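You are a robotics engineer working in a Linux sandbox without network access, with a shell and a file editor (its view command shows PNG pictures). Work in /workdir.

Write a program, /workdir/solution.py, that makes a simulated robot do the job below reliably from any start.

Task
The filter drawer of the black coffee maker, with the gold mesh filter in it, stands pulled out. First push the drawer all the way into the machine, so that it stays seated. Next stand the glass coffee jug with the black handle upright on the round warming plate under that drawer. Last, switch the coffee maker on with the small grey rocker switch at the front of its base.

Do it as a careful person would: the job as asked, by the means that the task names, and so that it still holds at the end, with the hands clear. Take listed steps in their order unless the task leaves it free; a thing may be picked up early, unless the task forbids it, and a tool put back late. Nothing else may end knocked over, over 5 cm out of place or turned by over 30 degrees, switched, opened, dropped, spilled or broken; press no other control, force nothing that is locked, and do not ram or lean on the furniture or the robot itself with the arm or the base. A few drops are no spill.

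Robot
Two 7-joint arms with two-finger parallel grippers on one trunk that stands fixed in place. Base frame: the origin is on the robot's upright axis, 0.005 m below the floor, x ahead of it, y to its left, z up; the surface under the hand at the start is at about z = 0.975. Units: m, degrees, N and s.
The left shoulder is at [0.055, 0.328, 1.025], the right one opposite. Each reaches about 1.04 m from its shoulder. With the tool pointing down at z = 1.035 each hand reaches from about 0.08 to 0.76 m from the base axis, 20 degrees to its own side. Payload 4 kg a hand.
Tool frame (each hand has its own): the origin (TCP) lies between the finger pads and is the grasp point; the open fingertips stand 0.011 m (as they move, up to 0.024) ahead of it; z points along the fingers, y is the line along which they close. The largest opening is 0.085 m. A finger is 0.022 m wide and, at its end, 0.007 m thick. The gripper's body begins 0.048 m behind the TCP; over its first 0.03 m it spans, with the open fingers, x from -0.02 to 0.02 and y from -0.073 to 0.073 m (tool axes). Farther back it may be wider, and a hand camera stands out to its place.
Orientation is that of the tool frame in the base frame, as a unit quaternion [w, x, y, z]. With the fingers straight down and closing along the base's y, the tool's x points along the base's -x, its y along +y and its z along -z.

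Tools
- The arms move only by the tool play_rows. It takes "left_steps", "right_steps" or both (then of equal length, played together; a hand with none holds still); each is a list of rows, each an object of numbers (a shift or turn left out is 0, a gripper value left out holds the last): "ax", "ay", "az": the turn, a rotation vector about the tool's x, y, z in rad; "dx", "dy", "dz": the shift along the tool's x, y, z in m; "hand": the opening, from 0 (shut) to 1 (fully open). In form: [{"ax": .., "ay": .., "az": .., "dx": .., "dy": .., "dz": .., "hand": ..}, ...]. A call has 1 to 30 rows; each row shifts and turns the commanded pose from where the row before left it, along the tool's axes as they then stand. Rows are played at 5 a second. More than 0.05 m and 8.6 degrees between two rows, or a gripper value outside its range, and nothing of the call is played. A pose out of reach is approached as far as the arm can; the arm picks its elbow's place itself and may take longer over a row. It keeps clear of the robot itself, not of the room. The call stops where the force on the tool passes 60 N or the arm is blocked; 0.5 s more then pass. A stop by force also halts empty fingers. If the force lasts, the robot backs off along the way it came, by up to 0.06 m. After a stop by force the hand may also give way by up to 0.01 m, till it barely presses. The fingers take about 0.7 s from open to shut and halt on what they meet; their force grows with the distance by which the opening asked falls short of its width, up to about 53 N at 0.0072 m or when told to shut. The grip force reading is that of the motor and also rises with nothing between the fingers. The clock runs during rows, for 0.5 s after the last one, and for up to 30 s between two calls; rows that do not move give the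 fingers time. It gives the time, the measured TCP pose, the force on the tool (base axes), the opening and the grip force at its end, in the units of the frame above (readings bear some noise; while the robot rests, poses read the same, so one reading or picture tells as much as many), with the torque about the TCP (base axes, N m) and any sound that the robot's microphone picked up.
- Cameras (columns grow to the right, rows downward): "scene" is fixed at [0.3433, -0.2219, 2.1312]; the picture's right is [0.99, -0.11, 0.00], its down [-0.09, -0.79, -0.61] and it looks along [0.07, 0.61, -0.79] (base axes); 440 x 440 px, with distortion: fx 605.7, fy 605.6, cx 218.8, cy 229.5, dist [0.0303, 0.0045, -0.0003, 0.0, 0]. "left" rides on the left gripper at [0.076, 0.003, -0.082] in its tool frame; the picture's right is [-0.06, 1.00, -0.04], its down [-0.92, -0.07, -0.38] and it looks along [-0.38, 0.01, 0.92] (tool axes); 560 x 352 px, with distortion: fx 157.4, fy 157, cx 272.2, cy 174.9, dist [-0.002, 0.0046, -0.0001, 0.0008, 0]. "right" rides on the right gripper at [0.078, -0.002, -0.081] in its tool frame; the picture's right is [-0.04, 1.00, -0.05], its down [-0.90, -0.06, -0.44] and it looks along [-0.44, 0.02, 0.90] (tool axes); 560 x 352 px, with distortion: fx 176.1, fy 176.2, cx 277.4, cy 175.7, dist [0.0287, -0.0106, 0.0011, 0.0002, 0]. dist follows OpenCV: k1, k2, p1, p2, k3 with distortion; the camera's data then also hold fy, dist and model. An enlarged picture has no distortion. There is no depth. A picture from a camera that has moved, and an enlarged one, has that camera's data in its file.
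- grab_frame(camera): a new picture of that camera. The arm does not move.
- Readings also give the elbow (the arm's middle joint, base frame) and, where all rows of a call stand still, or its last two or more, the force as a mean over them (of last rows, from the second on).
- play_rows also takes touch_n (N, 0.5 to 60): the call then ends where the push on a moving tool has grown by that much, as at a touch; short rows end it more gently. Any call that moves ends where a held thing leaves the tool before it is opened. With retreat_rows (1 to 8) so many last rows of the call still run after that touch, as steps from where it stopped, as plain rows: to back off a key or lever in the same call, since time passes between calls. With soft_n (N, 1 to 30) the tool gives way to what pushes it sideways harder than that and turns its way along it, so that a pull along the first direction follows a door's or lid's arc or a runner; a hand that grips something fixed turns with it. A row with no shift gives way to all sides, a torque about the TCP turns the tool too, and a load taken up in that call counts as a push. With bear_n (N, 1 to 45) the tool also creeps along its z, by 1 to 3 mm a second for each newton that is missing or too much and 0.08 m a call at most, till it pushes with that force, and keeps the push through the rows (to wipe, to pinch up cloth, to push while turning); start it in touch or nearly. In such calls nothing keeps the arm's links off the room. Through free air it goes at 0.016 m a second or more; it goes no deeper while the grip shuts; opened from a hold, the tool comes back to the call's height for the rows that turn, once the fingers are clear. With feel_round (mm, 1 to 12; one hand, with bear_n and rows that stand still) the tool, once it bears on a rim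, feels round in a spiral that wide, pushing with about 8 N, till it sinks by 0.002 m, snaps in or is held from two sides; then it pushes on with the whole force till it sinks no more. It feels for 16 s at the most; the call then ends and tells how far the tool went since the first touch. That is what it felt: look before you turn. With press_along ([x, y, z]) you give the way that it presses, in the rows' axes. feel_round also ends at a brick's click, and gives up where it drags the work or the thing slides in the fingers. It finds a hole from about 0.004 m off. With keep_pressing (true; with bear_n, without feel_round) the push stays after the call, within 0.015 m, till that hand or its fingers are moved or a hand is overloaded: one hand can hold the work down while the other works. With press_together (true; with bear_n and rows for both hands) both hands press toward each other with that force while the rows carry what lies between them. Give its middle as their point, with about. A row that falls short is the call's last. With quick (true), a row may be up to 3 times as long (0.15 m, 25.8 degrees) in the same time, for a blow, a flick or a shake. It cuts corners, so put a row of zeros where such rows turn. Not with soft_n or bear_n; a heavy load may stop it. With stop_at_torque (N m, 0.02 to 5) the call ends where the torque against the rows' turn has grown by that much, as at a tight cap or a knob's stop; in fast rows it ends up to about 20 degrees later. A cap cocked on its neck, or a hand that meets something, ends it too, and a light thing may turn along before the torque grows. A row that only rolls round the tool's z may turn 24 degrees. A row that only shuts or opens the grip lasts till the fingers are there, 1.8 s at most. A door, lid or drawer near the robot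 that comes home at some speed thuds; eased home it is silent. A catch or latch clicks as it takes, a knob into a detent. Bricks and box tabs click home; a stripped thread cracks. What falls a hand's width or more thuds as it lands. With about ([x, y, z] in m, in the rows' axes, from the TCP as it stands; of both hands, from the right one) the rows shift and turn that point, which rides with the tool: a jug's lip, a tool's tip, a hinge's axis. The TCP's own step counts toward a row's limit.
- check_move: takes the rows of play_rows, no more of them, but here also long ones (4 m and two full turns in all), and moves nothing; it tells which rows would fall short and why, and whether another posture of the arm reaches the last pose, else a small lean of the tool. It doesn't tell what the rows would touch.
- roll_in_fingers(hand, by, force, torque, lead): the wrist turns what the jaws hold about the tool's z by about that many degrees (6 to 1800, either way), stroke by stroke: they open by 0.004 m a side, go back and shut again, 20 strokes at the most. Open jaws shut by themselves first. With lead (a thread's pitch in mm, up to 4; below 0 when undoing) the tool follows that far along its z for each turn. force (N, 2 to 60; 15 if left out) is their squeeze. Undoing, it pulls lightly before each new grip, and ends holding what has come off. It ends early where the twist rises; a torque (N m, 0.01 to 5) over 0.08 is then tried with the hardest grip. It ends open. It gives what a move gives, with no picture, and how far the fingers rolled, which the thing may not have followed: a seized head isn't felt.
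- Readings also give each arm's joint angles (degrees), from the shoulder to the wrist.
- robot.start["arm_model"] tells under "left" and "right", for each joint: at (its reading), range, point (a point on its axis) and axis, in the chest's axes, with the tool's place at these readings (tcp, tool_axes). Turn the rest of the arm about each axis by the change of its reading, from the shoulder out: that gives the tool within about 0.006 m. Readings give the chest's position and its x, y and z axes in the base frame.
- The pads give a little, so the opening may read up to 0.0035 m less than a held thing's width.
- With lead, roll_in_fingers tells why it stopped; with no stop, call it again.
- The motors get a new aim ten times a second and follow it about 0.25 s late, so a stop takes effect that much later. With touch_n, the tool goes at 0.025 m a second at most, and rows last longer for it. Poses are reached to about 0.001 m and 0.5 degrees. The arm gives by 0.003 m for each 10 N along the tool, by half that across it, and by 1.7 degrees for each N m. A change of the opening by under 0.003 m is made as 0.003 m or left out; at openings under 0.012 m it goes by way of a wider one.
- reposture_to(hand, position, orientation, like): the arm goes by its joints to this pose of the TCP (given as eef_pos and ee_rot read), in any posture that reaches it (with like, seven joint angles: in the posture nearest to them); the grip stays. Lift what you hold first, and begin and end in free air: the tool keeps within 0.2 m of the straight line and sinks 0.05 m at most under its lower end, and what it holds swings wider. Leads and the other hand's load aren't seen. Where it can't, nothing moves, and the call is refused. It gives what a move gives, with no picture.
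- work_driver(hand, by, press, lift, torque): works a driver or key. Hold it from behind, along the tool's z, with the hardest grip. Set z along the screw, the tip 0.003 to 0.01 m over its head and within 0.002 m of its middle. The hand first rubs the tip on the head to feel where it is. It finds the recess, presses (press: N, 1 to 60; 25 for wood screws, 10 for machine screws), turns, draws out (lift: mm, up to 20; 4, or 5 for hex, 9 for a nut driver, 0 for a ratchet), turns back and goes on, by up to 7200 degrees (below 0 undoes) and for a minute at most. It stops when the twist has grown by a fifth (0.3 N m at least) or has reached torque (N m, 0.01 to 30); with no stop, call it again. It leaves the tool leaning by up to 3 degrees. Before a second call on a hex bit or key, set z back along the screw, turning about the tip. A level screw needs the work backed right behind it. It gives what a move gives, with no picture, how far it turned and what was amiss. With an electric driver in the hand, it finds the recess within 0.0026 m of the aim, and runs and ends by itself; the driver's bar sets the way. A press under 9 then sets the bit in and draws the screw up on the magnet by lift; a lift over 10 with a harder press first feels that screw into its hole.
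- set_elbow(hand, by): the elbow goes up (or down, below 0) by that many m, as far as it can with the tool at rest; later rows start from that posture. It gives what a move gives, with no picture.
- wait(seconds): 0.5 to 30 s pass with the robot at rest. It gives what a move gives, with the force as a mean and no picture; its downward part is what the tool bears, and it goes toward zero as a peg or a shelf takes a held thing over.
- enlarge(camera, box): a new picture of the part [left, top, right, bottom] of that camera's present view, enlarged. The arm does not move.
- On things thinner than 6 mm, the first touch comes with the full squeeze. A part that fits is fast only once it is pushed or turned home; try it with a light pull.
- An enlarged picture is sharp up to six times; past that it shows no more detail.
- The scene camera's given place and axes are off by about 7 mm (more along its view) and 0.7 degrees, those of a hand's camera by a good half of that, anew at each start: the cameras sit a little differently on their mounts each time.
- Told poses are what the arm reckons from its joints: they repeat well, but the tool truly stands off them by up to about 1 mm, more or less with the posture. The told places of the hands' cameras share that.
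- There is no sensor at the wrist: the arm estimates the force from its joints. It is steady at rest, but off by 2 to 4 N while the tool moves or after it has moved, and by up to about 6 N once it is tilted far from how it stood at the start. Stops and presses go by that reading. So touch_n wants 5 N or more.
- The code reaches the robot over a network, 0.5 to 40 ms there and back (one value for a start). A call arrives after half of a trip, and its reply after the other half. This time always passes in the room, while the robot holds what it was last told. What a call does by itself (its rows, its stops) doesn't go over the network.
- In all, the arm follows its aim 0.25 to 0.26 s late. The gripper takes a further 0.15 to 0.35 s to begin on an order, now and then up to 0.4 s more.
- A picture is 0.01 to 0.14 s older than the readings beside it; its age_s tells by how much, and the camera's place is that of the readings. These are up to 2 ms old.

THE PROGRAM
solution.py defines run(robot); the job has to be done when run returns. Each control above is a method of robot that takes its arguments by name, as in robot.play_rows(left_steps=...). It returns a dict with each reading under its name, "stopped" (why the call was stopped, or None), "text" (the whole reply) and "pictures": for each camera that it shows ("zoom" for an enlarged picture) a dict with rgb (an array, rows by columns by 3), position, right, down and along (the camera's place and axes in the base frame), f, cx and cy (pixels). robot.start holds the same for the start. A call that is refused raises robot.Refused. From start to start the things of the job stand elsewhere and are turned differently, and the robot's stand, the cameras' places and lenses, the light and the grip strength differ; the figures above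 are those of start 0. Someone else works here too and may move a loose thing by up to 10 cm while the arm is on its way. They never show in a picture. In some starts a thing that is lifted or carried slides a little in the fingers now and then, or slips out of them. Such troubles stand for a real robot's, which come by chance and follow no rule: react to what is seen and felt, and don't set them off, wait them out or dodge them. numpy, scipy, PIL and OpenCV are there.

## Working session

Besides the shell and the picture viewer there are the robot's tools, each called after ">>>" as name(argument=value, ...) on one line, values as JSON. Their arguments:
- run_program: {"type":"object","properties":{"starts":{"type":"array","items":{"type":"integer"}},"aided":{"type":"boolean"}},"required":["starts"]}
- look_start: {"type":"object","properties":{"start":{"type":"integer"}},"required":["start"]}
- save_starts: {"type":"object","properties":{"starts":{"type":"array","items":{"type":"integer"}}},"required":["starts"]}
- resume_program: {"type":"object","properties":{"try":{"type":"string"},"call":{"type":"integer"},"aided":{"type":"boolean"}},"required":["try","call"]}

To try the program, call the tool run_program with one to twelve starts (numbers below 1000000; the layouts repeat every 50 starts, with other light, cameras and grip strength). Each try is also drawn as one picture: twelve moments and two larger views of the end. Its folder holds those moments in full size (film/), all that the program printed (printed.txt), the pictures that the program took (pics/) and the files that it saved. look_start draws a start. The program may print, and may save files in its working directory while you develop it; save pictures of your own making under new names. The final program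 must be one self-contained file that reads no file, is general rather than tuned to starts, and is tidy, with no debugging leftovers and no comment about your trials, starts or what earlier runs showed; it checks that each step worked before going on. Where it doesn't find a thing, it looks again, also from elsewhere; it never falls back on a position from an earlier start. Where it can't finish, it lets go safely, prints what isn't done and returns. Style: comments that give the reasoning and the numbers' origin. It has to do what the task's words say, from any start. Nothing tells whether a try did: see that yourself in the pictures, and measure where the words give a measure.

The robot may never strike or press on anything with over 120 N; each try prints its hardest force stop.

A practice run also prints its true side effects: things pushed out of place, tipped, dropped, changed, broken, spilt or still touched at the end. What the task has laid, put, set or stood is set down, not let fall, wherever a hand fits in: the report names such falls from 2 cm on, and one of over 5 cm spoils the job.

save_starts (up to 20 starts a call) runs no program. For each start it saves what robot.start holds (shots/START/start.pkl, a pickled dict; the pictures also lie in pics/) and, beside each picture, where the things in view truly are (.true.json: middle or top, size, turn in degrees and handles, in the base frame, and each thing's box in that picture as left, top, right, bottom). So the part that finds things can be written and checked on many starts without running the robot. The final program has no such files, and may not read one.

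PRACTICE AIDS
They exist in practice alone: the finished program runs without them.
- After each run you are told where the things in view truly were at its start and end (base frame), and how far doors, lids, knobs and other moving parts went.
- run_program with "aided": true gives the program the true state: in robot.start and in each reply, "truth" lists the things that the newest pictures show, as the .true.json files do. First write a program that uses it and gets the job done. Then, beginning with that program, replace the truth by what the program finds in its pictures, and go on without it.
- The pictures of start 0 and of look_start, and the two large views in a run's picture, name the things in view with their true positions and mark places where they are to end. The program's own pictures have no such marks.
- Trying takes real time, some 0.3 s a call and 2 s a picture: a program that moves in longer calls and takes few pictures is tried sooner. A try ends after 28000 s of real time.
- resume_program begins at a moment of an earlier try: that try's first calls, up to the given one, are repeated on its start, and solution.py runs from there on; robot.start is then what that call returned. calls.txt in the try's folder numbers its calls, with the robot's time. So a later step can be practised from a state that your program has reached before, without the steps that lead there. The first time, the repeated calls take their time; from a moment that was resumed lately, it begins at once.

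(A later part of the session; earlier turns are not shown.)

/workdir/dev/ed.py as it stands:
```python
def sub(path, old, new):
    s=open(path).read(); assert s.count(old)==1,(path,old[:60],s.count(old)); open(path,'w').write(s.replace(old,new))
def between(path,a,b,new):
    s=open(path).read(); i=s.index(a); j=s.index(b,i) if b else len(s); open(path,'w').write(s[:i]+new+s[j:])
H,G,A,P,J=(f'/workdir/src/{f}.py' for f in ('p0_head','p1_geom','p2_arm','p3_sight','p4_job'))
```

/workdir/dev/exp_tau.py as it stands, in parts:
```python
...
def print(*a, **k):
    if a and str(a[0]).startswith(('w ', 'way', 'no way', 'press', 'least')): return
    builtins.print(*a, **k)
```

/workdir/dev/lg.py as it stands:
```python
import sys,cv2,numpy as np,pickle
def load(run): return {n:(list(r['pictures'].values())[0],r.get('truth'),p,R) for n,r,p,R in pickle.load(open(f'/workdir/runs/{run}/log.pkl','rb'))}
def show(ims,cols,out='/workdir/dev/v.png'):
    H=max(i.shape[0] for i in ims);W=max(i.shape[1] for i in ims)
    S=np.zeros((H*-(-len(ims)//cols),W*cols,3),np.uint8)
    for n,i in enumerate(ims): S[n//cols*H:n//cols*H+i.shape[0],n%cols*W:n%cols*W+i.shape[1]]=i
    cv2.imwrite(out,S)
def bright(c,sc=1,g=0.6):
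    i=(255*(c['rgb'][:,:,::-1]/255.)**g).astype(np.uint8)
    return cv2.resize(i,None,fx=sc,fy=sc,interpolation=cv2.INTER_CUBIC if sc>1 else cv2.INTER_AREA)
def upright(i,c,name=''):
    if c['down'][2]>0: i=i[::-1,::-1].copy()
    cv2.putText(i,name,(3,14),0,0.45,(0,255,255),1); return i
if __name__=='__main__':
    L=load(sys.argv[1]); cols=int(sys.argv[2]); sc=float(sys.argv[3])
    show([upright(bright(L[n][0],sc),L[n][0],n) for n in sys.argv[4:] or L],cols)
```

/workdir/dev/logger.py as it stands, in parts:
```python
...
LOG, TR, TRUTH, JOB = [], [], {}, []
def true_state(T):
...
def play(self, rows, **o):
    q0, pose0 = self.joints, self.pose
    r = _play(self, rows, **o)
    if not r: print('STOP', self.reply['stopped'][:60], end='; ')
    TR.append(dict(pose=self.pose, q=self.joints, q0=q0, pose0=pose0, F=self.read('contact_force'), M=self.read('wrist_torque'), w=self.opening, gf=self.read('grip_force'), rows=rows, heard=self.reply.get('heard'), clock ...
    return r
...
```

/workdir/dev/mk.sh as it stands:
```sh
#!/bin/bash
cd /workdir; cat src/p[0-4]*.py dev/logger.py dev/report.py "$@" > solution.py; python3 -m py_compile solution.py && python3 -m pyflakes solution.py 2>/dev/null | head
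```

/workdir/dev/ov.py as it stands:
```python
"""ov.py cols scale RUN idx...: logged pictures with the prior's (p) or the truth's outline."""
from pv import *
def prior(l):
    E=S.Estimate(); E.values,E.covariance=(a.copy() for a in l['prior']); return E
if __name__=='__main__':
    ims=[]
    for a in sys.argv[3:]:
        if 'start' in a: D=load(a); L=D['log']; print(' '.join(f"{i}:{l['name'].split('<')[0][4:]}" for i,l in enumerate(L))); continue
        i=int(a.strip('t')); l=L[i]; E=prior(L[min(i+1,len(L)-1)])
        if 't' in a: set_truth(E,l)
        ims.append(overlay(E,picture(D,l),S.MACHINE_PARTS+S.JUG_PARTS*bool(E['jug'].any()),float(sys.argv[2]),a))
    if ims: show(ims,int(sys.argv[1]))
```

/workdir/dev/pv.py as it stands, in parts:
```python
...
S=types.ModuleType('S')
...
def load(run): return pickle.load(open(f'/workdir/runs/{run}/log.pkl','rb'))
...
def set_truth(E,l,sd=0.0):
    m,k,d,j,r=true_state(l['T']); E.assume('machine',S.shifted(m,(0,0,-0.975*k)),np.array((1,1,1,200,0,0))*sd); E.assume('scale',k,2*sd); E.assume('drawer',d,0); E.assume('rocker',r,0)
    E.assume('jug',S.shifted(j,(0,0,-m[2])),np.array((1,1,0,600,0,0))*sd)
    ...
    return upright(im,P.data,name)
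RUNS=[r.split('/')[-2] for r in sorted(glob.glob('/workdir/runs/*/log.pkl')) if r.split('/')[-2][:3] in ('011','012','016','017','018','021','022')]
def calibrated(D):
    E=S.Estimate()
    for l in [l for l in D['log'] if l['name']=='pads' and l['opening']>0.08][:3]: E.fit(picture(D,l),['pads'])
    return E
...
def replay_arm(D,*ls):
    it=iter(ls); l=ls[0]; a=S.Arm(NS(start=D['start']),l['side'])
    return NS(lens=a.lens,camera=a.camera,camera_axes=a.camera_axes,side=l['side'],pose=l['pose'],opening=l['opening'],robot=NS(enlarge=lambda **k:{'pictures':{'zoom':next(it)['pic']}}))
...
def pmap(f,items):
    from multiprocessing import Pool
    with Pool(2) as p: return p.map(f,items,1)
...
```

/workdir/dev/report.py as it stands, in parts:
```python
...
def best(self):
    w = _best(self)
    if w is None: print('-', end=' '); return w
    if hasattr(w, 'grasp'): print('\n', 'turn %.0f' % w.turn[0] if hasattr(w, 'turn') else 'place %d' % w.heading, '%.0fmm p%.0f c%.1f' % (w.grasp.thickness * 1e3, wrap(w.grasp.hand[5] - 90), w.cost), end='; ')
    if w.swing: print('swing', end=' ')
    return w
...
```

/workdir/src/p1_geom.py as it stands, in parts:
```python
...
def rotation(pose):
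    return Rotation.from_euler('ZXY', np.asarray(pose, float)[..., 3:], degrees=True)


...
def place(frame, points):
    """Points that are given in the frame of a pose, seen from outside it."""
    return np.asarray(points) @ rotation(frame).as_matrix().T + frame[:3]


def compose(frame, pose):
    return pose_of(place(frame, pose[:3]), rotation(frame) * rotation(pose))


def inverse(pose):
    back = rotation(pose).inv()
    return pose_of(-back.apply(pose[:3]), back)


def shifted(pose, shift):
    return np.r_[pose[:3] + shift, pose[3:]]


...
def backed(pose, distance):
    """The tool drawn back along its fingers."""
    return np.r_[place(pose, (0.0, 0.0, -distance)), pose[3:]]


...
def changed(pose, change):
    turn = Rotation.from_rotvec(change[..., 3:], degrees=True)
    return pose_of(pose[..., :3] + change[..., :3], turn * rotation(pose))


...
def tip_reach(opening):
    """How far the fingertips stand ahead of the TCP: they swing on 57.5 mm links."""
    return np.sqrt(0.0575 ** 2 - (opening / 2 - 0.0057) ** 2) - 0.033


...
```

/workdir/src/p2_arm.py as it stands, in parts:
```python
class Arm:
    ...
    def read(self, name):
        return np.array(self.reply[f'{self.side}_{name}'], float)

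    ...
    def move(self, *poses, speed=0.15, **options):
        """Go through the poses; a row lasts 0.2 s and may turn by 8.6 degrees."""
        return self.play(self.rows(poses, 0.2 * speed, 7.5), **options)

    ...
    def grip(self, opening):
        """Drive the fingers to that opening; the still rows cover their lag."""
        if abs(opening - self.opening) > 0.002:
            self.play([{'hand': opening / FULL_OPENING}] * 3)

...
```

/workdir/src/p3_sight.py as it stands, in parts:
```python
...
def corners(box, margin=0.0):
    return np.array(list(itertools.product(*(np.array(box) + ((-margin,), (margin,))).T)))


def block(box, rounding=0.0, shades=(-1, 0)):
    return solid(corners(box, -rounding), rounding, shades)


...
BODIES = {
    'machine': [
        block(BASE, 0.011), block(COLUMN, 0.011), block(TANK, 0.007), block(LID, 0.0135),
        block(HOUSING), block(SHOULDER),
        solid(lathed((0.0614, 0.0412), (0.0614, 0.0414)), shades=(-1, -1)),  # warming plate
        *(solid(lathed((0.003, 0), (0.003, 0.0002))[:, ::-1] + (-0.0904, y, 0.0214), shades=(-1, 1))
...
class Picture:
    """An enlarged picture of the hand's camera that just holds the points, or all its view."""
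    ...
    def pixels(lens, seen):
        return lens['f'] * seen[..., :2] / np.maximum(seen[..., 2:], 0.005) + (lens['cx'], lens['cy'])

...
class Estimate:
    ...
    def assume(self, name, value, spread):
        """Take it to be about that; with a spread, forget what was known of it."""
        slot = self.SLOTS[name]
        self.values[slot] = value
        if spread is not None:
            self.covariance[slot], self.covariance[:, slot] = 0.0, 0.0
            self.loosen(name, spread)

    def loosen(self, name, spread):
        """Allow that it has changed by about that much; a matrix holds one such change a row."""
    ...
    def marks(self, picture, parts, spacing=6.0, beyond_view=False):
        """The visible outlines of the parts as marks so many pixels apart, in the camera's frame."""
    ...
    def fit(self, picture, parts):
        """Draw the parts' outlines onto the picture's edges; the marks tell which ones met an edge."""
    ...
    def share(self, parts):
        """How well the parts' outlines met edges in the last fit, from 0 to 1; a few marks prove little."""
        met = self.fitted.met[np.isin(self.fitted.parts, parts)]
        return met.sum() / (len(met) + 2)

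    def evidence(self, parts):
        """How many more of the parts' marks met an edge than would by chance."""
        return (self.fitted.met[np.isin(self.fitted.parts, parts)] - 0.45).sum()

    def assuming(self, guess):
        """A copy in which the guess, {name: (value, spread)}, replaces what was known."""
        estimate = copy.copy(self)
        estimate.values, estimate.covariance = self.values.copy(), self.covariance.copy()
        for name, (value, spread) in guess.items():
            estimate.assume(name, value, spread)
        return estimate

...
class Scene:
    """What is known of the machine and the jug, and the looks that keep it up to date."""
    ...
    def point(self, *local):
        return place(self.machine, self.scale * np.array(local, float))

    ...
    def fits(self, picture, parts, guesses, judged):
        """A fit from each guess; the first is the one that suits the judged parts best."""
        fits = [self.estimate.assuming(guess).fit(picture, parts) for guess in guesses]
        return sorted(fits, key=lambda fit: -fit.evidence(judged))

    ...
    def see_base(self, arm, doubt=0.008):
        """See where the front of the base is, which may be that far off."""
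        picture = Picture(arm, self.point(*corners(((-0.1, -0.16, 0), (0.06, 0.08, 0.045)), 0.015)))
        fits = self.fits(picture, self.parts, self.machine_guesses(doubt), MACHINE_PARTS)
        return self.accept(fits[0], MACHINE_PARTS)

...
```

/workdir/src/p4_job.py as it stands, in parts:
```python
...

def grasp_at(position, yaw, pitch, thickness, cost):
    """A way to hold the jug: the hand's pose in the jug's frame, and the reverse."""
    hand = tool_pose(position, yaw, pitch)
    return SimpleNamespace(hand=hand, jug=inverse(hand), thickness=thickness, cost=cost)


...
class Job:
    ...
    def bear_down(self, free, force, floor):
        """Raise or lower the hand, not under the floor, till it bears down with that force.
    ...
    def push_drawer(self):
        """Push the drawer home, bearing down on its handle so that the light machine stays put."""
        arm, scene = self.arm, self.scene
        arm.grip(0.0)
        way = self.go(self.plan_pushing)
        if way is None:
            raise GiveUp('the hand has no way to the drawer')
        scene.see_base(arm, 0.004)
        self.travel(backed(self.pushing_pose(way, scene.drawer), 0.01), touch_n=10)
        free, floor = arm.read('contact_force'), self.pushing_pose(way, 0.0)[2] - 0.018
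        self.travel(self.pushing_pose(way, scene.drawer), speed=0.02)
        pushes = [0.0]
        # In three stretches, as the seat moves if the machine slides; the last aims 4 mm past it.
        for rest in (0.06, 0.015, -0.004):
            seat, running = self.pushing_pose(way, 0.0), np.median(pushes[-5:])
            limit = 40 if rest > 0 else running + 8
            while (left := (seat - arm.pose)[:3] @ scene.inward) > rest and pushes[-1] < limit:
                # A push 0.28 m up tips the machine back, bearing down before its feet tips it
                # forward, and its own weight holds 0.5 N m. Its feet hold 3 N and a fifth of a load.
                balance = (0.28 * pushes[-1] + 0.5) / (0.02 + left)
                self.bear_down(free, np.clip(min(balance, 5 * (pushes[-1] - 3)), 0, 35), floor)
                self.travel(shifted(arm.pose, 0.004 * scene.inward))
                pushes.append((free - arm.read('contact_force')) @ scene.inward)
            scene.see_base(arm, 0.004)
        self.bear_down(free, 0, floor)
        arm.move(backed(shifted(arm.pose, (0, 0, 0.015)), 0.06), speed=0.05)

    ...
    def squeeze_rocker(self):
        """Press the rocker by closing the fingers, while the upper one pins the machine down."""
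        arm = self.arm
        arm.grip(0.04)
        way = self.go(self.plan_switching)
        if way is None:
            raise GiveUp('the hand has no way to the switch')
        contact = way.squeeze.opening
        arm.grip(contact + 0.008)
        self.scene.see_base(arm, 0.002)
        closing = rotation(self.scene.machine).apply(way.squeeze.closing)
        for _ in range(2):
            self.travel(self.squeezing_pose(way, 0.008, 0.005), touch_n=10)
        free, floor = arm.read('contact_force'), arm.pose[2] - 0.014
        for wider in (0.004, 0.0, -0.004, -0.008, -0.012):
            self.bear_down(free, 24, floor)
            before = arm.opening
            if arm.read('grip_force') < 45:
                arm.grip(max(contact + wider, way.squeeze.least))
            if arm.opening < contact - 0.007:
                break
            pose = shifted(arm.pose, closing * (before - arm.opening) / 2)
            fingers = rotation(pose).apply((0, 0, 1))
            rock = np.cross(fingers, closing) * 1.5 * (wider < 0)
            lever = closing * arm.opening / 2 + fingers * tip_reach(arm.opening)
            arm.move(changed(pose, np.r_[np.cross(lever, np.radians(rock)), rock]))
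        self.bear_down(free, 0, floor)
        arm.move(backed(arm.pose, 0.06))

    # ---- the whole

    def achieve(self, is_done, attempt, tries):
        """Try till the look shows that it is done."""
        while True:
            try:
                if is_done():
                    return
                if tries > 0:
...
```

View /workdir/dev/v.png

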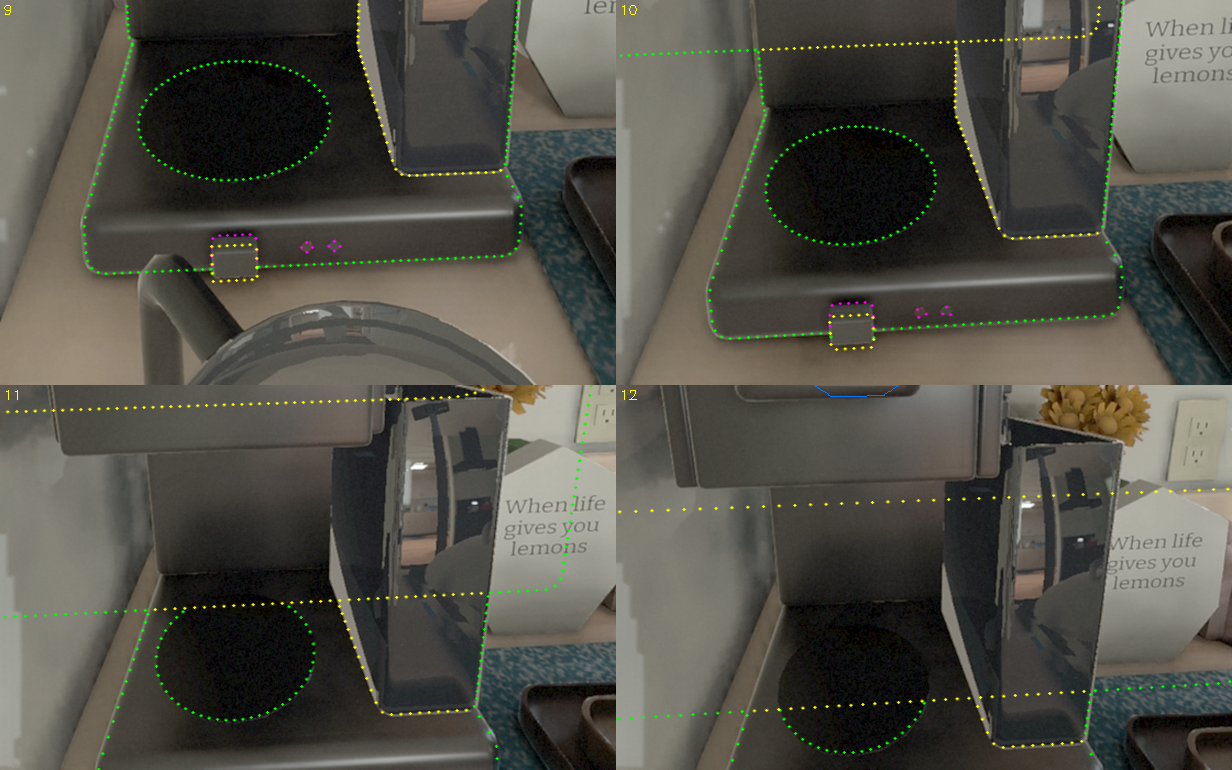

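```bash
cd /workdir/dev && python3 - <<'E'
from ed import *
sub(J,"""                pushes.append((free - arm.read('contact_force')) @ scene.inward)
            scene.see_base(arm, 0.004)
""","""                pushes.append((free - arm.read('contact_force')) @ scene.inward)
            scene.estimate.assume('drawer', max(left, 0.0) / scene.scale, 0.004)
            scene.see_base(arm, 0.004)
""")
between(J,"        for wider in (0.004, 0.0, -0.004","    # ---- the whole",'''        for opening in contact + np.arange(0.005, -0.014, -0.003):
            self.bear_down(free, np.clip(1.3 * arm.read('grip_force'), 12, 24), floor)
            before = arm.opening
            if arm.read('grip_force') < 45:
                arm.grip(opening)
            pose = shifted(arm.pose, closing * (before - arm.opening) / 2)
            fingers = rotation(pose).apply((0, 0, 1))
            rock = np.cross(fingers, closing) * 1.5 * (arm.read('grip_force') > 15)
            lever = closing * arm.opening / 2 + fingers * tip_reach(arm.opening)
            arm.move(changed(pose, np.r_[np.cross(lever, np.radians(rock)), rock]))
            if opening < contact and self.scene.rocker_is_over(arm) or arm.opening < contact - 0.009:
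                break
        self.bear_down(free, 0, floor)
        arm.grip(contact + 0.008)
        arm.move(backed(arm.pose, 0.06))

''')
open(P,'a').write('''
    def rocker_is_over(self, arm):
        picture = Picture(arm, self.point(*corners(((-0.105, -0.065, -0.005), (-0.085, 0.025, 0.048)))))
        return TRUTH['coffee maker switch']['now'] > 0
''')
sub('report.py',"""    if w.swing: print""","""    if hasattr(w, 'squeeze'): print('\\n sq inset %.0f w%.0f' % (1e3 * ((w.squeeze.opening - w.squeeze.least) * w.squeeze.closing[0] - 0.0005), 1e3 * w.squeeze.opening), *rotation(w.squeeze.pose).as_euler('ZYZ', degrees=True).round().astype(int), end='; ')
    if w.swing: print""")
sub('logger.py',"if not r: print(","if not r and not ('left the tool' in self.reply['stopped'] and JOB[0].hold is None): print(")
E
./mk.sh
```

```text
(no output)
```

>>> run_program(starts=[37,13,27,2], aided=true)

```text
start 37: the program ran to its end; ended at 234 s after 210 calls; force stops 0; side effects: none; picture: runs/028_start37/film.png
truly, at the start (base frame, m): filter drawer middle [0.858, -0.139, 1.232], slid to 0.1277 (shut 0.0, open 0.133); coffee carafe middle [0.695, -0.018, 1.051], turned -55.0 degrees; coffee maker switch middle [0.902, -0.176, 0.997], turned to -12.0 degrees (shut -12.0, open 12.0); baking sheet middle [0.53, -0.447, 1.018], turned -128.0 degrees; glass turntable plate middle [0.466, -0.526, 1.048], turned -129.0 degrees; glass turntable plate middle [0.468, -0.523, 1.037], turned -129.0 degrees; baking sheet middle [0.533, -0.444, 1.005], turned -129.0 degrees; baking sheet middle [0.535, -0.441, 0.993], turned -131.0 degrees; floral pot lid middle [0.608, -0.328, 1.084], turned -129.0 degrees; drying mat middle [0.537, -0.479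, 0.979], turned -129.0 degrees; dishwasher latch middle [0.165, -0.58, 0.856], slid to 0.0 (shut 0.0, open 0.059)
truly, at the end (base frame, m): filter drawer middle [0.958, -0.219, 1.232], slid to 0.0 (shut 0.0, open 0.133); coffee carafe middle [0.953, -0.232, 1.093], turned -99.0 degrees; coffee maker switch middle [0.904, -0.174, 0.998], turned to 12.0 degrees (shut -12.0, open 12.0); floral pot lid middle [0.608, -0.328, 1.084], turned -129.0 degrees; water tank middle [0.9, -0.332, 1.12], turned -130.0 degrees; coffee maker middle [0.979, -0.287, 1.157], turned -130.0 degrees
truly, parts that move: filter drawer slides from 0 (shut) to 133 (open) mm: 127.7 at the start, -0 to 127.7 on the way, 0 at the end; coffee maker switch turns from -12 (shut) to 12 (open) degrees: -12 at the start, -12 to 12 on the way, 12 at the end; dishwasher latch slides from 0 (shut) to 59 (open) mm: 0 at the start, 0 to 0 on the way, 0 at the end; towel drawer slides from 0 (shut) to 404 (open) mm: 0 at the start, 0 to 0 on the way, 0 at the end
swing M77 -0,1,2,0.2,k-2 124/127; M82 4,-1,2,-0.1,k-2 127/127; M89 0,-2,2,-0.1,k-3 127/127; B91 -1,-1,2,-0.3,k-3; B92 -1,-2,2,-0.1,k-2; B92 -2,-1,2,0.2,k-2; B92 -1,-0,2,0.0,k-2; M91 0,-1,2,0.1,k-1 -0/0; FJ87 2,-0; - 
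 turn -44 14mm p55 c6.3; J!23 63,-0; Trying again: the jug has been moved
J!22 65,-0; FJ85 1,0; - 
 turn -45 7mm p45 c10.0; J88 1,-0; H79 3,-5; H84 2,-5; J91 2,-1; 
 place 210 14mm p45 c3.9; J86 2,-0; H89 2,0; H88 1,-0; H88 1,0; J89 1,-0; B89 -0,-0,2,-0.0,k-2; R81 -10/-12; 
 sq inset 4 w23 32 137 120; B85 -1,-1,1,0.4,k-1; B89 0,-0,2,-0.4,k-1; R79 11/12; M89 -0,-0,2,-0.0,k-1 0/0; J90 0,0;

start 13: the program ran to its end; ended at 376 s after 277 calls; force stops 0; side effects: none; picture: runs/028_start13/film.png
truly, at the start (base frame, m): filter drawer middle [0.621, 0.448, 1.241], slid to 0.1286 (shut 0.0, open 0.134); coffee carafe middle [0.533, 0.459, 1.058], turned 103.0 degrees; coffee maker switch middle [0.679, 0.446, 1.004], turned to -12.0 degrees (shut -12.0, open 12.0); floral pot lid middle [0.536, 0.141, 1.094], turned -92.0 degrees; dishwasher latch middle [0.338, -0.329, 0.862], slid to 0.0 (shut 0.0, open 0.059); glass turntable plate middle [0.544, -0.104, 1.058], turned -92.0 degrees; glass turntable plate middle [0.544, -0.1, 1.047], turned -92.0 degrees; mesh coffee filter middle [0.644, 0.448, 1.257], turned -92.0 degrees; plastic bowl lid middle [0.727, -0.402, 1.126], turned 88.0 degrees; dishwasher stop button middle [0.313, -0.244, 0.784], slid to -0.0 (shut 0.0, open 0.003); dishwasher hot wash button middle [0.314, -0.208, 0.784], slid to -0.0 (shut 0.0, open 0.003); dish rack middle [0.702, -0.521, 1.062], turned -92.0 degrees; dishwasher heated dry button middle [0.315, -0.171, 0.784], slid to -0.0 (shut 0.0, open 0.003); round storage lid middle [0.664, -0.592, 1.077], turned -92.0 degrees; baking sheet middle [0.548, -0.001, 1.027], turned -90.0 degrees; baking sheet middle [0.546, 0.009, 1.001], turned -94.0 degrees
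truly, at the end (base frame, m): filter drawer middle [0.755, 0.448, 1.241], slid to 0.0 (shut 0.0, open 0.134); coffee carafe middle [0.759, 0.438, 1.101], turned -63.0 degrees; coffee maker switch middle [0.684, 0.453, 1.005], turned to 6.3 degrees (shut -12.0, open 12.0); water tank middle [0.775, 0.322, 1.128], turned -93.0 degrees; coffee maker middle [0.813, 0.406, 1.165], turned -94.0 degrees; dishwasher latch middle [0.338, -0.329, 0.862], slid to 0.0 (shut 0.0, open 0.059); floral pot lid middle [0.536, 0.141, 1.094], turned -92.0 degrees; glass turntable plate middle [0.544, -0.104, 1.058], turned -92.0 degrees; glass turntable plate middle [0.544, -0.1, 1.047], turned -92.0 degrees; little wooden sign middle [0.816, 0.162, 1.075], turned -92.0 degrees; plastic bowl lid middle [0.727, -0.402, 1.126], turned 88.0 degrees; dishwasher stop button middle [0.313, -0.244, 0.784], slid to -0.0 (shut 0.0, open 0.003); dishwasher hot wash button middle [0.314, -0.208, 0.784], slid to -0.0 (shut 0.0, open 0.003); vase of yellow flowers middle [0.901, 0.163, 1.131], turned -92.0 degrees; dish rack middle [0.702, -0.521, 1.062], turned -92.0 degrees; dishwasher heated dry button middle [0.315, -0.171, 0.784], slid to -0.0 (shut 0.0, open 0.003)
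truly, parts that move: filter drawer slides from 0 (shut) to 134 (open) mm: 128.6 at the start, -0 to 128.6 on the way, 0 at the end; coffee maker switch turns from -12 (shut) to 12 (open) degrees: -12 at the start, -12 to 6.3 on the way, 6.3 at the end; dishwasher latch slides from 0 (shut) to 59 (open) mm: 0 at the start, 0 to 0 on the way, 0 at the end; dishwasher stop button slides from 0 (shut) to 3 (open) mm: -0 at the start, -0 to -0 on the way, -0 at the end; dishwasher hot wash button slides from 0 (shut) to 3 (open) mm: -0 at the start, -0 to -0 on the way, -0 at the end; dishwasher heated dry button slides from 0 (shut) to 3 (open) mm: -0 at the start, -0 to -0 on the way, -0 at the end; towel drawer slides from 0 (shut) to 407 (open) mm: 0 at the start, 0 to 0 on the way, 0 at the end
M81 -0,1,1,0.2,k-5 127/127; M89 -2,1,2,0.2,k-6 127/127; B84 -1,0,1,0.5,k-5; B91 -1,1,0,0.2,k-5; B91 -2,-0,1,0.5,k-5; B90 -1,0,1,0.5,k-5; M87 -1,1,2,0.5,k-4 0/0; FJ80 0,1; - 
 turn 178 7mm p90 c7.4; swing J!42 41,1; Trying again: the jug has been moved
J!29 61,1; FJ79 1,-0; - 
 turn -166 14mm p90 c2.2; J90 0,0; H77 3,1; H!65 4,1; J78 2,0; 
 place 210 14mm p45 c2.1; J81 2,0; H87 2,-1; H86 3,-0; H94 0,-1; J89 0,0; B90 -1,0,1,0.8,k-3; R85 -11/-12; 
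 sq inset 6 w24 24 143 -70; B85 -1,1,1,0.5,k-3; B91 -1,1,1,0.1,k-3; R87 3/6; 
 sq inset 6 w24 24 143 -70; B86 -1,1,1,-0.1,k-3; B91 -1,1,1,0.3,k-3; R85 6/6; 
 sq inset 6 w24 24 143 -70; B85 -1,1,0,0.3,k-2; B92 -1,1,0,0.3,k-2; R87 4/6; 
 sq inset 6 w24 24 143 -70; B82 -1,1,0,-0.2,k-2; B92 -1,1,0,0.3,k-2; R87 4/6; Not done: switch the coffee maker on (every try failed).

start 27: the program ran to its end; ended at 356 s after 262 calls; force stops 0; side effects: none; picture: runs/028_start27/film.png
truly, at the start (base frame, m): filter drawer middle [0.626, 0.397, 1.115], slid to 0.1072 (shut 0.0, open 0.12); coffee carafe middle [0.503, 0.387, 0.951], turned 119.0 degrees; warming plate top [0.756, 0.387, 0.922], turned -94.0 degrees; coffee maker switch middle [0.669, 0.394, 0.902], turned to -12.0 degrees (shut -12.0, open 12.0); plastic bowl lid middle [0.677, -0.373, 1.011], turned 86.0 degrees; stemless wine glass middle [0.683, -0.27, 0.94], turned -94.0 degrees; dish rack middle [0.651, -0.476, 0.953], turned -94.0 degrees; round storage lid middle [0.616, -0.526, 0.966], turned -95.0 degrees; glass turntable plate middle [0.526, -0.093, 0.949], turned -94.0 degrees; glass turntable plate middle [0.527, -0.089, 0.939], turned -94.0 degrees; wooden drain board middle [0.656, -0.474, 0.888], turned -94.0 degrees; lid middle [0.774, -0.277, 0.973], turned -94.0 degrees; tub lid middle [0.708, -0.527, 0.975], turned -94.0 degrees; empty jam jar middle [0.774, -0.277, 0.931], turned -94.0 degrees; dishwasher latch middle [0.332, -0.289, 0.774], slid to 0.0 (shut 0.0, open 0.053); baking sheet middle [0.533, 0.0, 0.922], turned -93.0 degrees
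truly, at the end (base frame, m): filter drawer middle [0.737, 0.392, 1.115], slid to 0.0 (shut 0.0, open 0.12); coffee carafe middle [0.737, 0.385, 0.989], turned -72.0 degrees; warming plate top [0.76, 0.389, 0.922], turned -96.0 degrees; coffee maker switch middle [0.673, 0.398, 0.902], turned to 1.0 degrees (shut -12.0, open 12.0); water tank middle [0.751, 0.278, 1.013], turned -96.0 degrees; plastic bowl lid middle [0.677, -0.373, 1.011], turned 86.0 degrees; coffee maker middle [0.787, 0.352, 1.047], turned -96.0 degrees; floral pot lid middle [0.528, 0.128, 0.981], turned -94.0 degrees; stemless wine glass middle [0.683, -0.27, 0.94], turned -94.0 degrees; dish rack middle [0.651, -0.476, 0.953], turned -94.0 degrees; round storage lid middle [0.616, -0.526, 0.966], turned -95.0 degrees; glass turntable plate middle [0.526, -0.093, 0.949], turned -94.0 degrees; little wooden sign middle [0.781, 0.133, 0.966], turned -94.0 degrees; glass turntable plate middle [0.527, -0.089, 0.939], turned -94.0 degrees; wooden drain board middle [0.656, -0.474, 0.888], turned -94.0 degrees; lid middle [0.774, -0.277, 0.973], turned -94.0 degrees
truly, parts that move: filter drawer slides from 0 (shut) to 120 (open) mm: 107.2 at the start, -0 to 107.2 on the way, 0 at the end; coffee maker switch turns from -12 (shut) to 12 (open) degrees: -12 at the start, -12 to 1.1 on the way, 1 at the end; dishwasher latch slides from 0 (shut) to 53 (open) mm: 0 at the start, 0 to 0 on the way, 0 at the end; towel drawer slides from 0 (shut) to 366 (open) mm: -0 at the start, -0 to -0 on the way, -0 at the end
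M84 -1,3,0,0.7,k-5 118/118; M85 -3,2,2,0.7,k-7 118/118; B88 -2,1,1,1.1,k-7; B92 -2,-1,1,0.8,k-6; B92 -1,-1,1,0.4,k-6; B91 -2,-2,1,0.8,k-6; M86 -2,1,1,0.7,k-5 -1/0; FJ83 1,0; - 
 turn -184 13mm p90 c5.5; swing J90 1,0; H87 1,1; H81 1,-0; J81 1,0; 
 place 203 13mm p39 c2.4; J87 2,-0; H90 2,0; H88 2,-0; H93 1,1; J89 1,-0; B89 -1,0,1,0.3,k-5; R84 -13/-12; 
 sq inset 6 w24 24 149 -90; B82 -1,-0,1,-0.2,k-5; B90 -2,0,1,0.2,k-5; R87 0/1; 
 sq inset 7 w24 16 149 -90; B80 -2,-0,0,0.3,k-5; B90 -1,0,0,0.2,k-5; R88 -0/1; 
 sq inset 7 w24 16 149 -90; B79 -1,-0,0,-0.1,k-5; B91 -1,0,0,0.2,k-5; R87 0/1; 
 sq inset 7 w24 16 149 -90; B79 -1,-0,0,0.3,k-5; B92 -1,0,0,0.2,k-5; R88 0/1; Not done: switch the coffee maker on (every try failed).

start 2: the program ran to its end; ended at 255 s after 190 calls; force stops 0; side effects: none; picture: runs/028_start2/film.png
truly, at the start (base frame, m): filter drawer middle [0.631, 0.397, 1.211], slid to 0.1105 (shut 0.0, open 0.131); coffee carafe middle [0.421, 0.398, 1.033], turned 95.0 degrees; warming plate top [0.766, 0.385, 1.001], turned -95.0 degrees; coffee maker switch middle [0.672, 0.394, 0.98], turned to -12.0 degrees (shut -12.0, open 12.0); glass turntable plate middle [0.514, -0.135, 1.031], turned -95.0 degrees; glass turntable plate middle [0.514, -0.131, 1.021], turned -95.0 degrees; floral pot lid middle [0.518, 0.104, 1.066], turned -95.0 degrees; dishwasher latch middle [0.3, -0.344, 0.841], slid to 0.0 (shut 0.0, open 0.058); mesh coffee filter middle [0.653, 0.395, 1.226], turned -95.0 degrees; plastic bowl lid middle [0.674, -0.438, 1.098], turned 74.0 degrees; baking sheet middle [0.522, -0.035, 1.002], turned -93.0 degrees; dish rack middle [0.645, -0.552, 1.036], turned -95.0 degrees; drying mat middle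 [0.545, -0.055, 0.962], turned -95.0 degrees; baking sheet middle [0.522, -0.03, 0.989], turned -95.0 degrees; round storage lid middle [0.604, -0.619, 1.05], turned -95.0 degrees; baking sheet middle [0.52, -0.023, 0.976], turned -98.0 degrees
truly, at the end (base frame, m): filter drawer middle [0.745, 0.39, 1.211], slid to 0.0 (shut 0.0, open 0.131); coffee carafe middle [0.746, 0.39, 1.074], turned -96.0 degrees; warming plate top [0.77, 0.387, 1.001], turned -96.0 degrees; coffee maker switch middle [0.676, 0.398, 0.98], turned to 8.5 degrees (shut -12.0, open 12.0); glass turntable plate middle [0.514, -0.135, 1.031], turned -95.0 degrees; glass turntable plate middle [0.514, -0.131, 1.021], turned -95.0 degrees; dishwasher latch middle [0.3, -0.344, 0.841], slid to 0.0 (shut 0.0, open 0.058); plastic bowl lid middle [0.674, -0.438, 1.098], turned 74.0 degrees; floral pot lid middle [0.518, 0.104, 1.066], turned -95.0 degrees; baking sheet middle [0.522, -0.035, 1.002], turned -93.0 degrees; dish rack middle [0.645, -0.552, 1.036], turned -95.0 degrees; drying mat middle [0.545, -0.055, 0.962], turned -95.0 degrees; baking sheet middle [0.522, -0.03, 0.989], turned -95.0 degrees; round storage lid middle [0.604, -0.619, 1.05], turned -95.0 degrees; water tank middle [0.759, 0.267, 1.1], turned -96.0 degrees; baking sheet middle [0.52, -0.023, 0.976], turned -98.0 degrees
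truly, parts that move: filter drawer slides from 0 (shut) to 131 (open) mm: 110.5 at the start, -0 to 110.5 on the way, 0 at the end; coffee maker switch turns from -12 (shut) to 12 (open) degrees: -12 at the start, -12 to 8.5 on the way, 8.5 at the end; dishwasher latch slides from 0 (shut) to 58 (open) mm: 0 at the start, 0 to 0 on the way, 0 at the end; dishwasher stop button slides from 0 (shut) to 3 (open) mm: -0 at the start, -0 to -0 on the way, -0 at the end; towel drawer slides from 0 (shut) to 397 (open) mm: 0 at the start, 0 to 0 on the way, 0 at the end
M82 -1,3,1,0.7,k-3 111/112; M90 -2,2,2,0.7,k-5 111/112; B90 -2,2,1,0.8,k-4; B92 -2,0,1,0.8,k-4; B92 -2,0,0,0.9,k-4; B91 -2,0,0,0.6,k-4; M90 -1,1,1,0.6,k-3 -1/0; FJ94 1,0; - 
 turn -160 14mm p90 c2.5; J93 0,-0; H94 1,-0; H88 1,0; J93 1,1; 
 place 180 14mm p39 c2.1; J91 1,1; H90 1,0; H92 1,-0; H95 2,0; J92 2,-0; B92 -2,0,1,0.6,k-4; R84 -10/-12; 
 sq inset 14 w41 24 131 130; B83 -1,0,1,0.1,k-4; B91 -2,0,1,0.8,k-4; R84 -0/8; 
 sq inset 14 w41 24 131 130; B81 -2,-0,1,0.7,k-3; B90 -2,0,1,0.8,k-3; R85 9/8; M92 -2,1,1,0.4,k-3 -0/0; J89 2,0;
```

```bash
cd /workdir/dev && cat > t_rock.py <<'E'
from ov import *
def one(r):
    L=(D:=load(r))['log']; out=[]
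    for i,l in enumerate(L):
        if l['name'].startswith(('rocker_is','see_rocker')):
            sc=S.Scene(); sc.estimate=prior(l); sc.jug_known=True; near=l['name'][0]=='r'
            if near: sc.estimate.loosen('machine',(0.002,0.002,0.001,0.5,0,0))
            F=sc.fits(picture(D,l),sc.parts,[{'rocker':(a,4)} for a in(-12,-6,0,6,12)],['rocker'])
            out.append(f"{i}{'n' if near else 'F'} {true_state(l['T'])[4]:.0f}:{F[0]['rocker']:.0f}({100*F[0].share(['rocker']):.0f})")
    return r+' '+'  '.join(out)
if __name__=='__main__':
    print('\n'.join(pmap(one,[p.split('/')[-2] for a in sys.argv[1:] for p in sorted(glob.glob(f'/workdir/runs/{a}*/log.pkl'))])))
E
OMP_NUM_THREADS=1 python3 t_rock.py 028
```

```text
028_start13 32F -12:-11(82)  34n -12:-7(70)  35n 6:6(66)  37F 6:3(83)  39n 6:1(70)  41F 6:5(83)  43n 6:0(68)  45F 6:7(84)  47n 6:0(65)  49F 6:3(84)
028_start2 28F -12:-10(81)  30n -12:-13(67)  31n -11:-7(64)  32n -1:-0(63)  33n 7:12(59)  35F 8:-0(74)  37n 8:7(62)  39F 8:7(73)
028_start27 28F -12:-13(77)  30n -12:-9(74)  31n 1:-2(78)  33F 1:-4(79)  35n 1:-4(64)  37F 1:-4(80)  39n 1:-4(70)  41F 1:-4(79)  43n 1:-4(69)  45F 1:-4(81)
028_start37 38F -12:-10(71)  40n -12:-11(78)  41n -12:-11(82)  42n -2:-5(74)  43n 12:13(62)  45F 12:6(72)
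```

```bash
cd /workdir/dev && cat > rk.py <<'E'
from ov import *
ims=[]
for a in sys.argv[1:]:
    if 'start' in a: D=load(a); L=D['log']; continue
    l=L[int(a)]; E=prior(l); P=picture(D,l); ang=true_state(l['T'])[4]; E.assume('rocker',ang,0); E.loosen('machine',(0.002,0.002,0.001,0.5,0,0)); E.fit(P,S.MACHINE_PARTS)
    M=E.marks(P,S.MACHINE_PARTS); px=P.pixels(P.data,M.points[M.parts=='rocker']); c=px.mean(0); h=np.ptp(px,axis=0).max()*0.8
    up=np.array([l['pic']['right'][2],l['pic']['down'][2]]); A=cv2.getRotationMatrix2D(tuple(c),np.degrees(np.arctan2(up[0],-up[1])),150/h); A[:,2]+=150-c
    g=cv2.warpAffine(l['pic']['rgb'][...,::-1].copy(),A,(300,300),flags=cv2.INTER_CUBIC).astype(float); im=(255*(g/g.max())**0.6).astype(np.uint8)
    for p in px@A[:,:2].T+A[:,2]: cv2.circle(im,tuple(int(v*16) for v in p),12,(0,255,0),-1,cv2.LINE_AA,4)
    cv2.putText(im,f'{a} {ang}',(3,14),0,0.5,(0,255,255)); ims.append(im)
show(ims,4)
E
python3 rk.py 028_start2 28 35 30 33 028_start27 28 33 30 31 028_start37 38 45 40 43
```

```text
(no output)
```

View /workdir/dev/v.png

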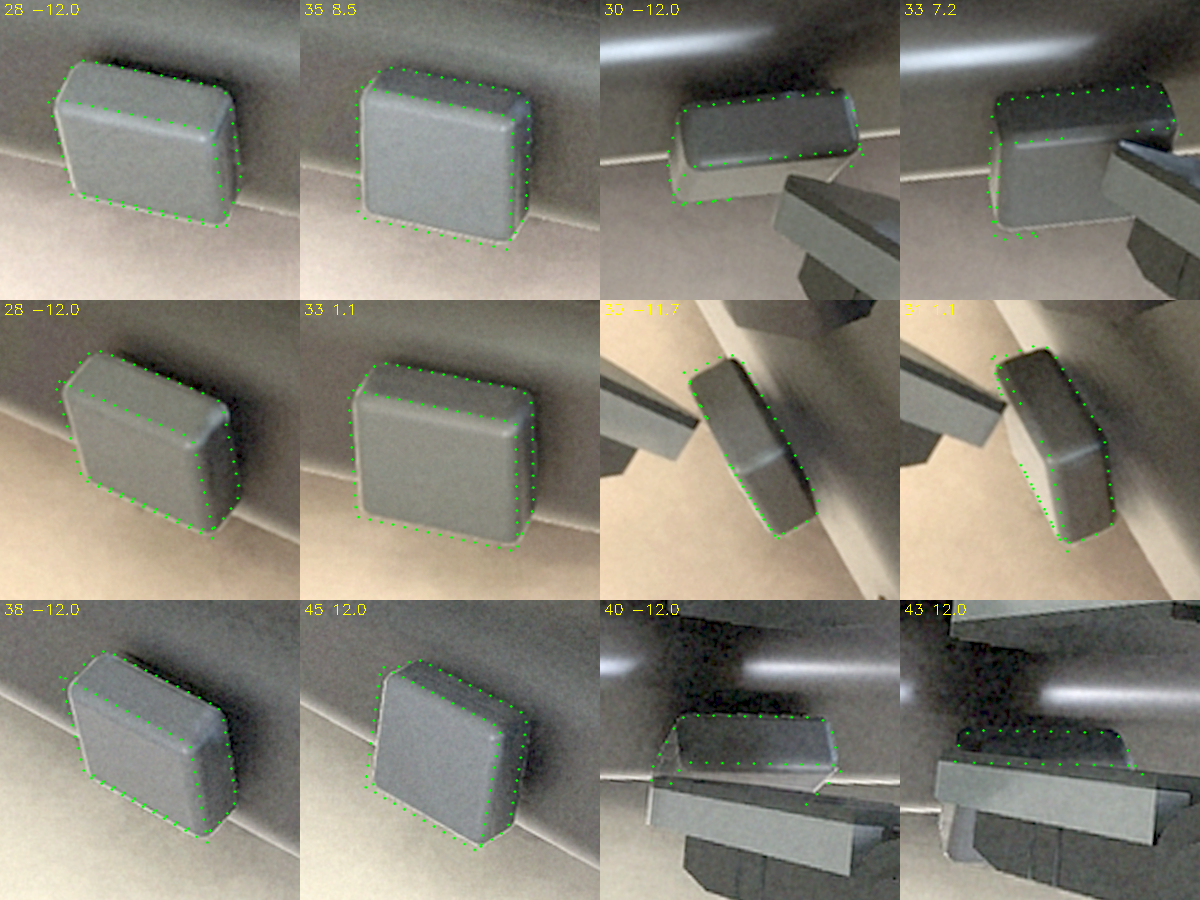

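```bash
cd /workdir/dev && cat > tune_rock.py <<'E'
from ov import *
import os,copy
def collect():
    I=[]
    for r in RUNS:
        L=(D:=load(r))['log']; E0=calibrated(D); n=0
        for i,l in enumerate(L[:-1]):
            if l['name']=='sw_base' and L[i+1]['name']=='switch':
                ang=true_state(l['T'])[4]; sc=S.Scene(); sc.estimate=E=copy.deepcopy(E0); set_truth(E,l,0.001); sc.jug_known=True
                if np.linalg.norm(np.array(l['pic']['position'])-sc.point(*S.ROCKER_PIVOT))<0.24 or (n and ang<-10): continue
                n+=1; sc.see_base(replay_arm(D,l)); I.append(('F',r,i,sc.estimate,picture(D,L[i+1]),ang))
    for p in sorted(glob.glob('/workdir/runs/*/log.pkl')):
        r=p.split('/')[-2]
        if r<'026': continue
        L=(D:=load(r))['log']; last={}
        for i,l in enumerate(L):
            if l['name'].startswith(('rocker_is','see_rocker')) and l['T']:
                E=prior(l); kind='n' if l['opening']<0.07 else 'F'; ang=true_state(l['T'])[4]
                if abs(last.get(kind,99)-ang)<1: continue
                last[kind]=ang
                if kind=='n': E.loosen('machine',(0.001,0.001,0.0005,0.3,0,0))
                I.append((kind,r,i,E,picture(D,l),ang))
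    return I
I=collect()
def build(p,sh):
    p=np.array(p)*1e-3
    S.BODIES['rocker']=[S.block(((p[0],-p[2],p[3]),(p[1],p[2],p[4])),p[5],sh[:2])]+[S.block(((p[6]-1e-4,-p[7],p[8]),(p[6]+1e-4,p[7],p[9])),shades=sh[2:])]*(len(sh)>2)
PARTS=S.MACHINE_PARTS+('handle',)
def at_truth(a):
    p,sh,i=a; build(p,sh); k,r,_,E,P,ang=I[i]; F=E.assuming({'rocker':(ang,3)}).fit(P,PARTS); return F['rocker']-ang,F.share(['rocker'])
def free(a):
    p,sh,i=a; build(p,sh); k,r,_,E,P,ang=I[i]; F=max((E.assuming({'rocker':(g,6)}).fit(P,PARTS) for g in(-12,0,12)),key=lambda f:f.evidence(S.MACHINE_PARTS)); return F['rocker']-ang,F.share(['rocker'])
def report(p,sh,pool):
    R=np.array(pool.map(free,[(p,sh,i) for i in range(len(I))])); s=''
    for k in'Fn':
        for on in(0,1):
            e=R[[x[0]==k and (x[5]>-8)==on for x in I]]; s+=f' | {k}{on} n{len(e)} {e[:,0].mean():.1f}±{e[:,0].std():.1f} max{np.abs(e[:,0]).max():.0f} s{e[:,1].mean():.2f}'
    print(sh,s,flush=True)
P0=[-5.4,3.7,11.7,-11.5,10.5,2.6,-5.0,11.6,-11,10.7]
if __name__=='__main__':
    from multiprocessing import Pool
    with Pool(2) as pool:
        for sh in((-1,1,0,0),(0,0,0,0),(-1,1),(0,0),(-1,0),(0,1)): report(P0,sh,pool)
E
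time OMP_NUM_THREADS=1 timeout 560 python3 tune_rock.py
```

```text
(-1, 1, 0, 0)  | F0 n34 0.9±1.6 max5 s0.78 | F1 n16 -1.2±2.2 max9 s0.76 | n0 n4 5.7±3.6 max11 s0.69 | n1 n7 -1.6±7.2 max16 s0.65
(0, 0, 0, 0)  | F0 n34 0.7±5.1 max30 s0.85 | F1 n16 -0.6±1.3 max4 s0.81 | n0 n4 0.8±1.6 max3 s0.83 | n1 n7 1.2±3.6 max6 s0.76
(-1, 1)  | F0 n34 1.2±1.5 max4 s0.87 | F1 n16 -7.5±5.5 max20 s0.78 | n0 n4 5.6±5.0 max11 s0.67 | n1 n7 -7.7±10.1 max25 s0.59
(0, 0)  | F0 n34 2.5±2.7 max9 s0.89 | F1 n16 -2.0±4.6 max12 s0.83 | n0 n4 2.4±4.4 max10 s0.85 | n1 n7 -1.0±11.4 max25 s0.76
(-1, 0)  | F0 n34 0.9±1.7 max5 s0.88 | F1 n16 -5.2±4.6 max12 s0.82 | n0 n4 7.5±4.7 max10 s0.78 | n1 n7 -2.6±11.6 max25 s0.71
(0, 1)  | F0 n34 2.6±2.2 max8 s0.88 | F1 n16 -4.0±4.5 max12 s0.79 | n0 n4 0.5±0.8 max2 s0.74 | n1 n7 -5.4±10.4 max25 s0.65
real	0m55.409s
user	1m31.313s
sys	0m0.978s
```

```bash
cd /workdir/dev && cat > tune2.py <<'E'
from tune_rock import *
from multiprocessing import Pool
sh=(0,0,0,0); idx=[i for i,x in enumerate(I) if x[0]=='n' or x[5]>-8 or i%2]
with Pool(2) as pool:
    def cost(p):
        R=np.array(pool.map(at_truth,[(p,sh,i) for i in idx])); return 0.02*np.abs(R[:,0]).mean()-R[:,1].mean()
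    p=np.array(P0); best=cost(p)
    for step in(0.7,0.5,0.35,0.25):
        for j in range(10):
            for s in(step,-step):
                q=p.copy(); q[j]+=s; c=cost(q)
                if c<best: best,p=c,q; break
        print(list(p.round(2).tolist()),round(best,3),flush=True)
    for s in(sh,(0,1,0,0)): report(p,s,pool)
E
time OMP_NUM_THREADS=1 timeout 570 python3 tune2.py
```

```text
[-5.4, 3.7, 11.7, -11.5, 10.5, 2.6, -4.3, 10.9, -10.3, 10.0] -0.845
[-5.4, 4.2, 11.7, -11.5, 10.5, 2.6, -4.3, 10.9, -9.8, 10.0] -0.852
[-5.4, 4.2, 11.7, -11.15, 10.5, 2.6, -4.3, 10.9, -9.8, 10.0] -0.853
[-5.4, 4.2, 11.7, -11.15, 10.5, 2.6, -4.3, 10.9, -9.8, 10.0] -0.853
(0, 0, 0, 0)  | F0 n34 0.4±1.8 max6 s0.88 | F1 n16 0.7±0.8 max2 s0.87 | n0 n4 -0.7±0.6 max1 s0.85 | n1 n7 2.2±2.3 max5 s0.80
(0, 1, 0, 0)  | F0 n34 0.3±1.8 max5 s0.86 | F1 n16 -0.0±2.4 max9 s0.81 | n0 n4 -0.5±0.7 max1 s0.74 | n1 n7 -2.5±5.7 max12 s0.67
real	2m38.043s
user	4m45.201s
sys	0m1.023s
```

```bash
cd /workdir/dev && cat > ts.py <<'E'
"""The squeeze: one entry a grip: opening, grip force, bearing, rocker, upper tip x, machine x."""
from pv import *
for r in sys.argv[1:]:
  for p in sorted(glob.glob(f'/workdir/runs/{r}*/log.pkl')):
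    D=load(p.split('/')[-2]); m,k,*_=true_state(D['log'][3]['T']); s=p.split('/')[-2]; T=D['tr']; last=0
    for i,t in enumerate(T[:-1]):
        sw=t['T'].get('coffee maker switch'); H=S.compose(S.inverse(m),t['pose'])
        if not sw or H[2]>0.06 or 'hand' not in t['rows'][0]: continue
        pv=S.place(S.inverse(m),sw['pivot']); c=S.place(H,[(x,y*t['w']/2,S.tip_reach(t['w'])) for x in(-.011,.011) for y in(-1,1)]); up=c[[0,2]] if c[0,2]>c[1,2] else c[[1,3]]; tip=up[up[:,2].argmin()]
        s+=('\n  ' if i-last>12 else ' | ')+f"w{t['w']*1e3:.0f} g{t['gf']:.0f} B{t['F'][2]:.0f} r{sw['now']:.0f} in{1e3*(tip[0]-pv[0]-0.0065*k):.1f} m{1e3*(pv[0]+0.094*k):.0f}"; last=i
    print(s)
E
python3 ts.py 026 027_start27 028 | cut -c1-260
```

```text
026_start0
  w48 g10 B25 r-12 in5.2 m22 | w44 g10 B23 r-12 in5.5 m22 | w40 g16 B27 r-6 in5.4 m22 | w35 g20 B28 r12 in4.8 m23 | w33 g21 B27 r12 in3.3 m24
027_start27
  w28 g5 B25 r-12 in5.2 m5 | w24 g5 B25 r-11 in-0.1 m5 | w22 g22 B25 r-10 in-0.2 m5 | w18 g18 B26 r12 in4.9 m5 | w17 g17 B26 r12 in-1.6 m6
028_start13
  w30 g3 B8 r-12 in4.8 m5 | w27 g3 B9 r-12 in5.0 m5 | w24 g3 B8 r-12 in4.7 m5 | w22 g19 B10 r-11 in4.2 m5 | w32 g0 B-3 r6 in6.8 m6
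  w30 g4 B9 r6 in4.6 m6 | w27 g4 B8 r6 in4.5 m6 | w24 g3 B9 r6 in4.3 m6 | w32 g0 B-2 r6 in6.6 m6
  w30 g3 B8 r6 in3.7 m6 | w27 g2 B8 r6 in3.7 m6 | w24 g4 B8 r6 in3.7 m6 | w32 g0 B-2 r6 in7.0 m6
  w30 g4 B9 r6 in4.3 m6 | w27 g4 B9 r6 in4.2 m6 | w24 g3 B9 r6 in4.4 m6 | w32 g0 B-1 r6 in7.2 m6
028_start2
  w48 g4 B10 r-12 in11.8 m3 | w44 g5 B10 r-12 in11.8 m3 | w41 g4 B10 r-12 in11.6 m3 | w40 g15 B10 r-11 in12.0 m3 | w37 g17 B17 r-1 in11.4 m3 | w34 g22 B18 r7 in10.8 m4 | w49 g0 B-0 r8 in14.4 m4
  w47 g5 B12 r8 in11.6 m4 | w44 g5 B13 r8 in11.5 m4 | w41 g5 B13 r8 in11.6 m4 | w50 g0 B-1 r8 in15.2 m4
028_start27
  w29 g3 B11 r-12 in-3.6 m4 | w26 g2 B12 r-12 in-3.7 m4 | w23 g6 B11 r-12 in-3.6 m4 | w22 g18 B12 r-8 in-3.6 m4 | w32 g0 B1 r1 in-0.4 m4
  w29 g2 B10 r1 in4.9 m4 | w26 g2 B10 r1 in4.8 m4 | w23 g2 B10 r1 in4.9 m4 | w32 g0 B0 r1 in8.2 m4
  w29 g2 B11 r1 in6.4 m4 | w26 g2 B11 r1 in0.8 m4 | w24 g2 B11 r1 in6.3 m4 | w32 g0 B-0 r1 in9.4 m4
  w29 g2 B14 r1 in5.6 m4 | w26 g2 B12 r1 in5.7 m4 | w23 g3 B14 r1 in5.8 m4 | w32 g0 B1 r1 in9.3 m4
028_start37
  w28 g4 B11 r-12 in2.1 m1 | w26 g3 B12 r-12 in2.2 m1 | w23 g3 B14 r-12 in1.8 m1 | w20 g10 B11 r-12 in1.5 m2 | w18 g15 B13 r-2 in1.5 m2 | w14 g15 B19 r12 in1.3 m2
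```

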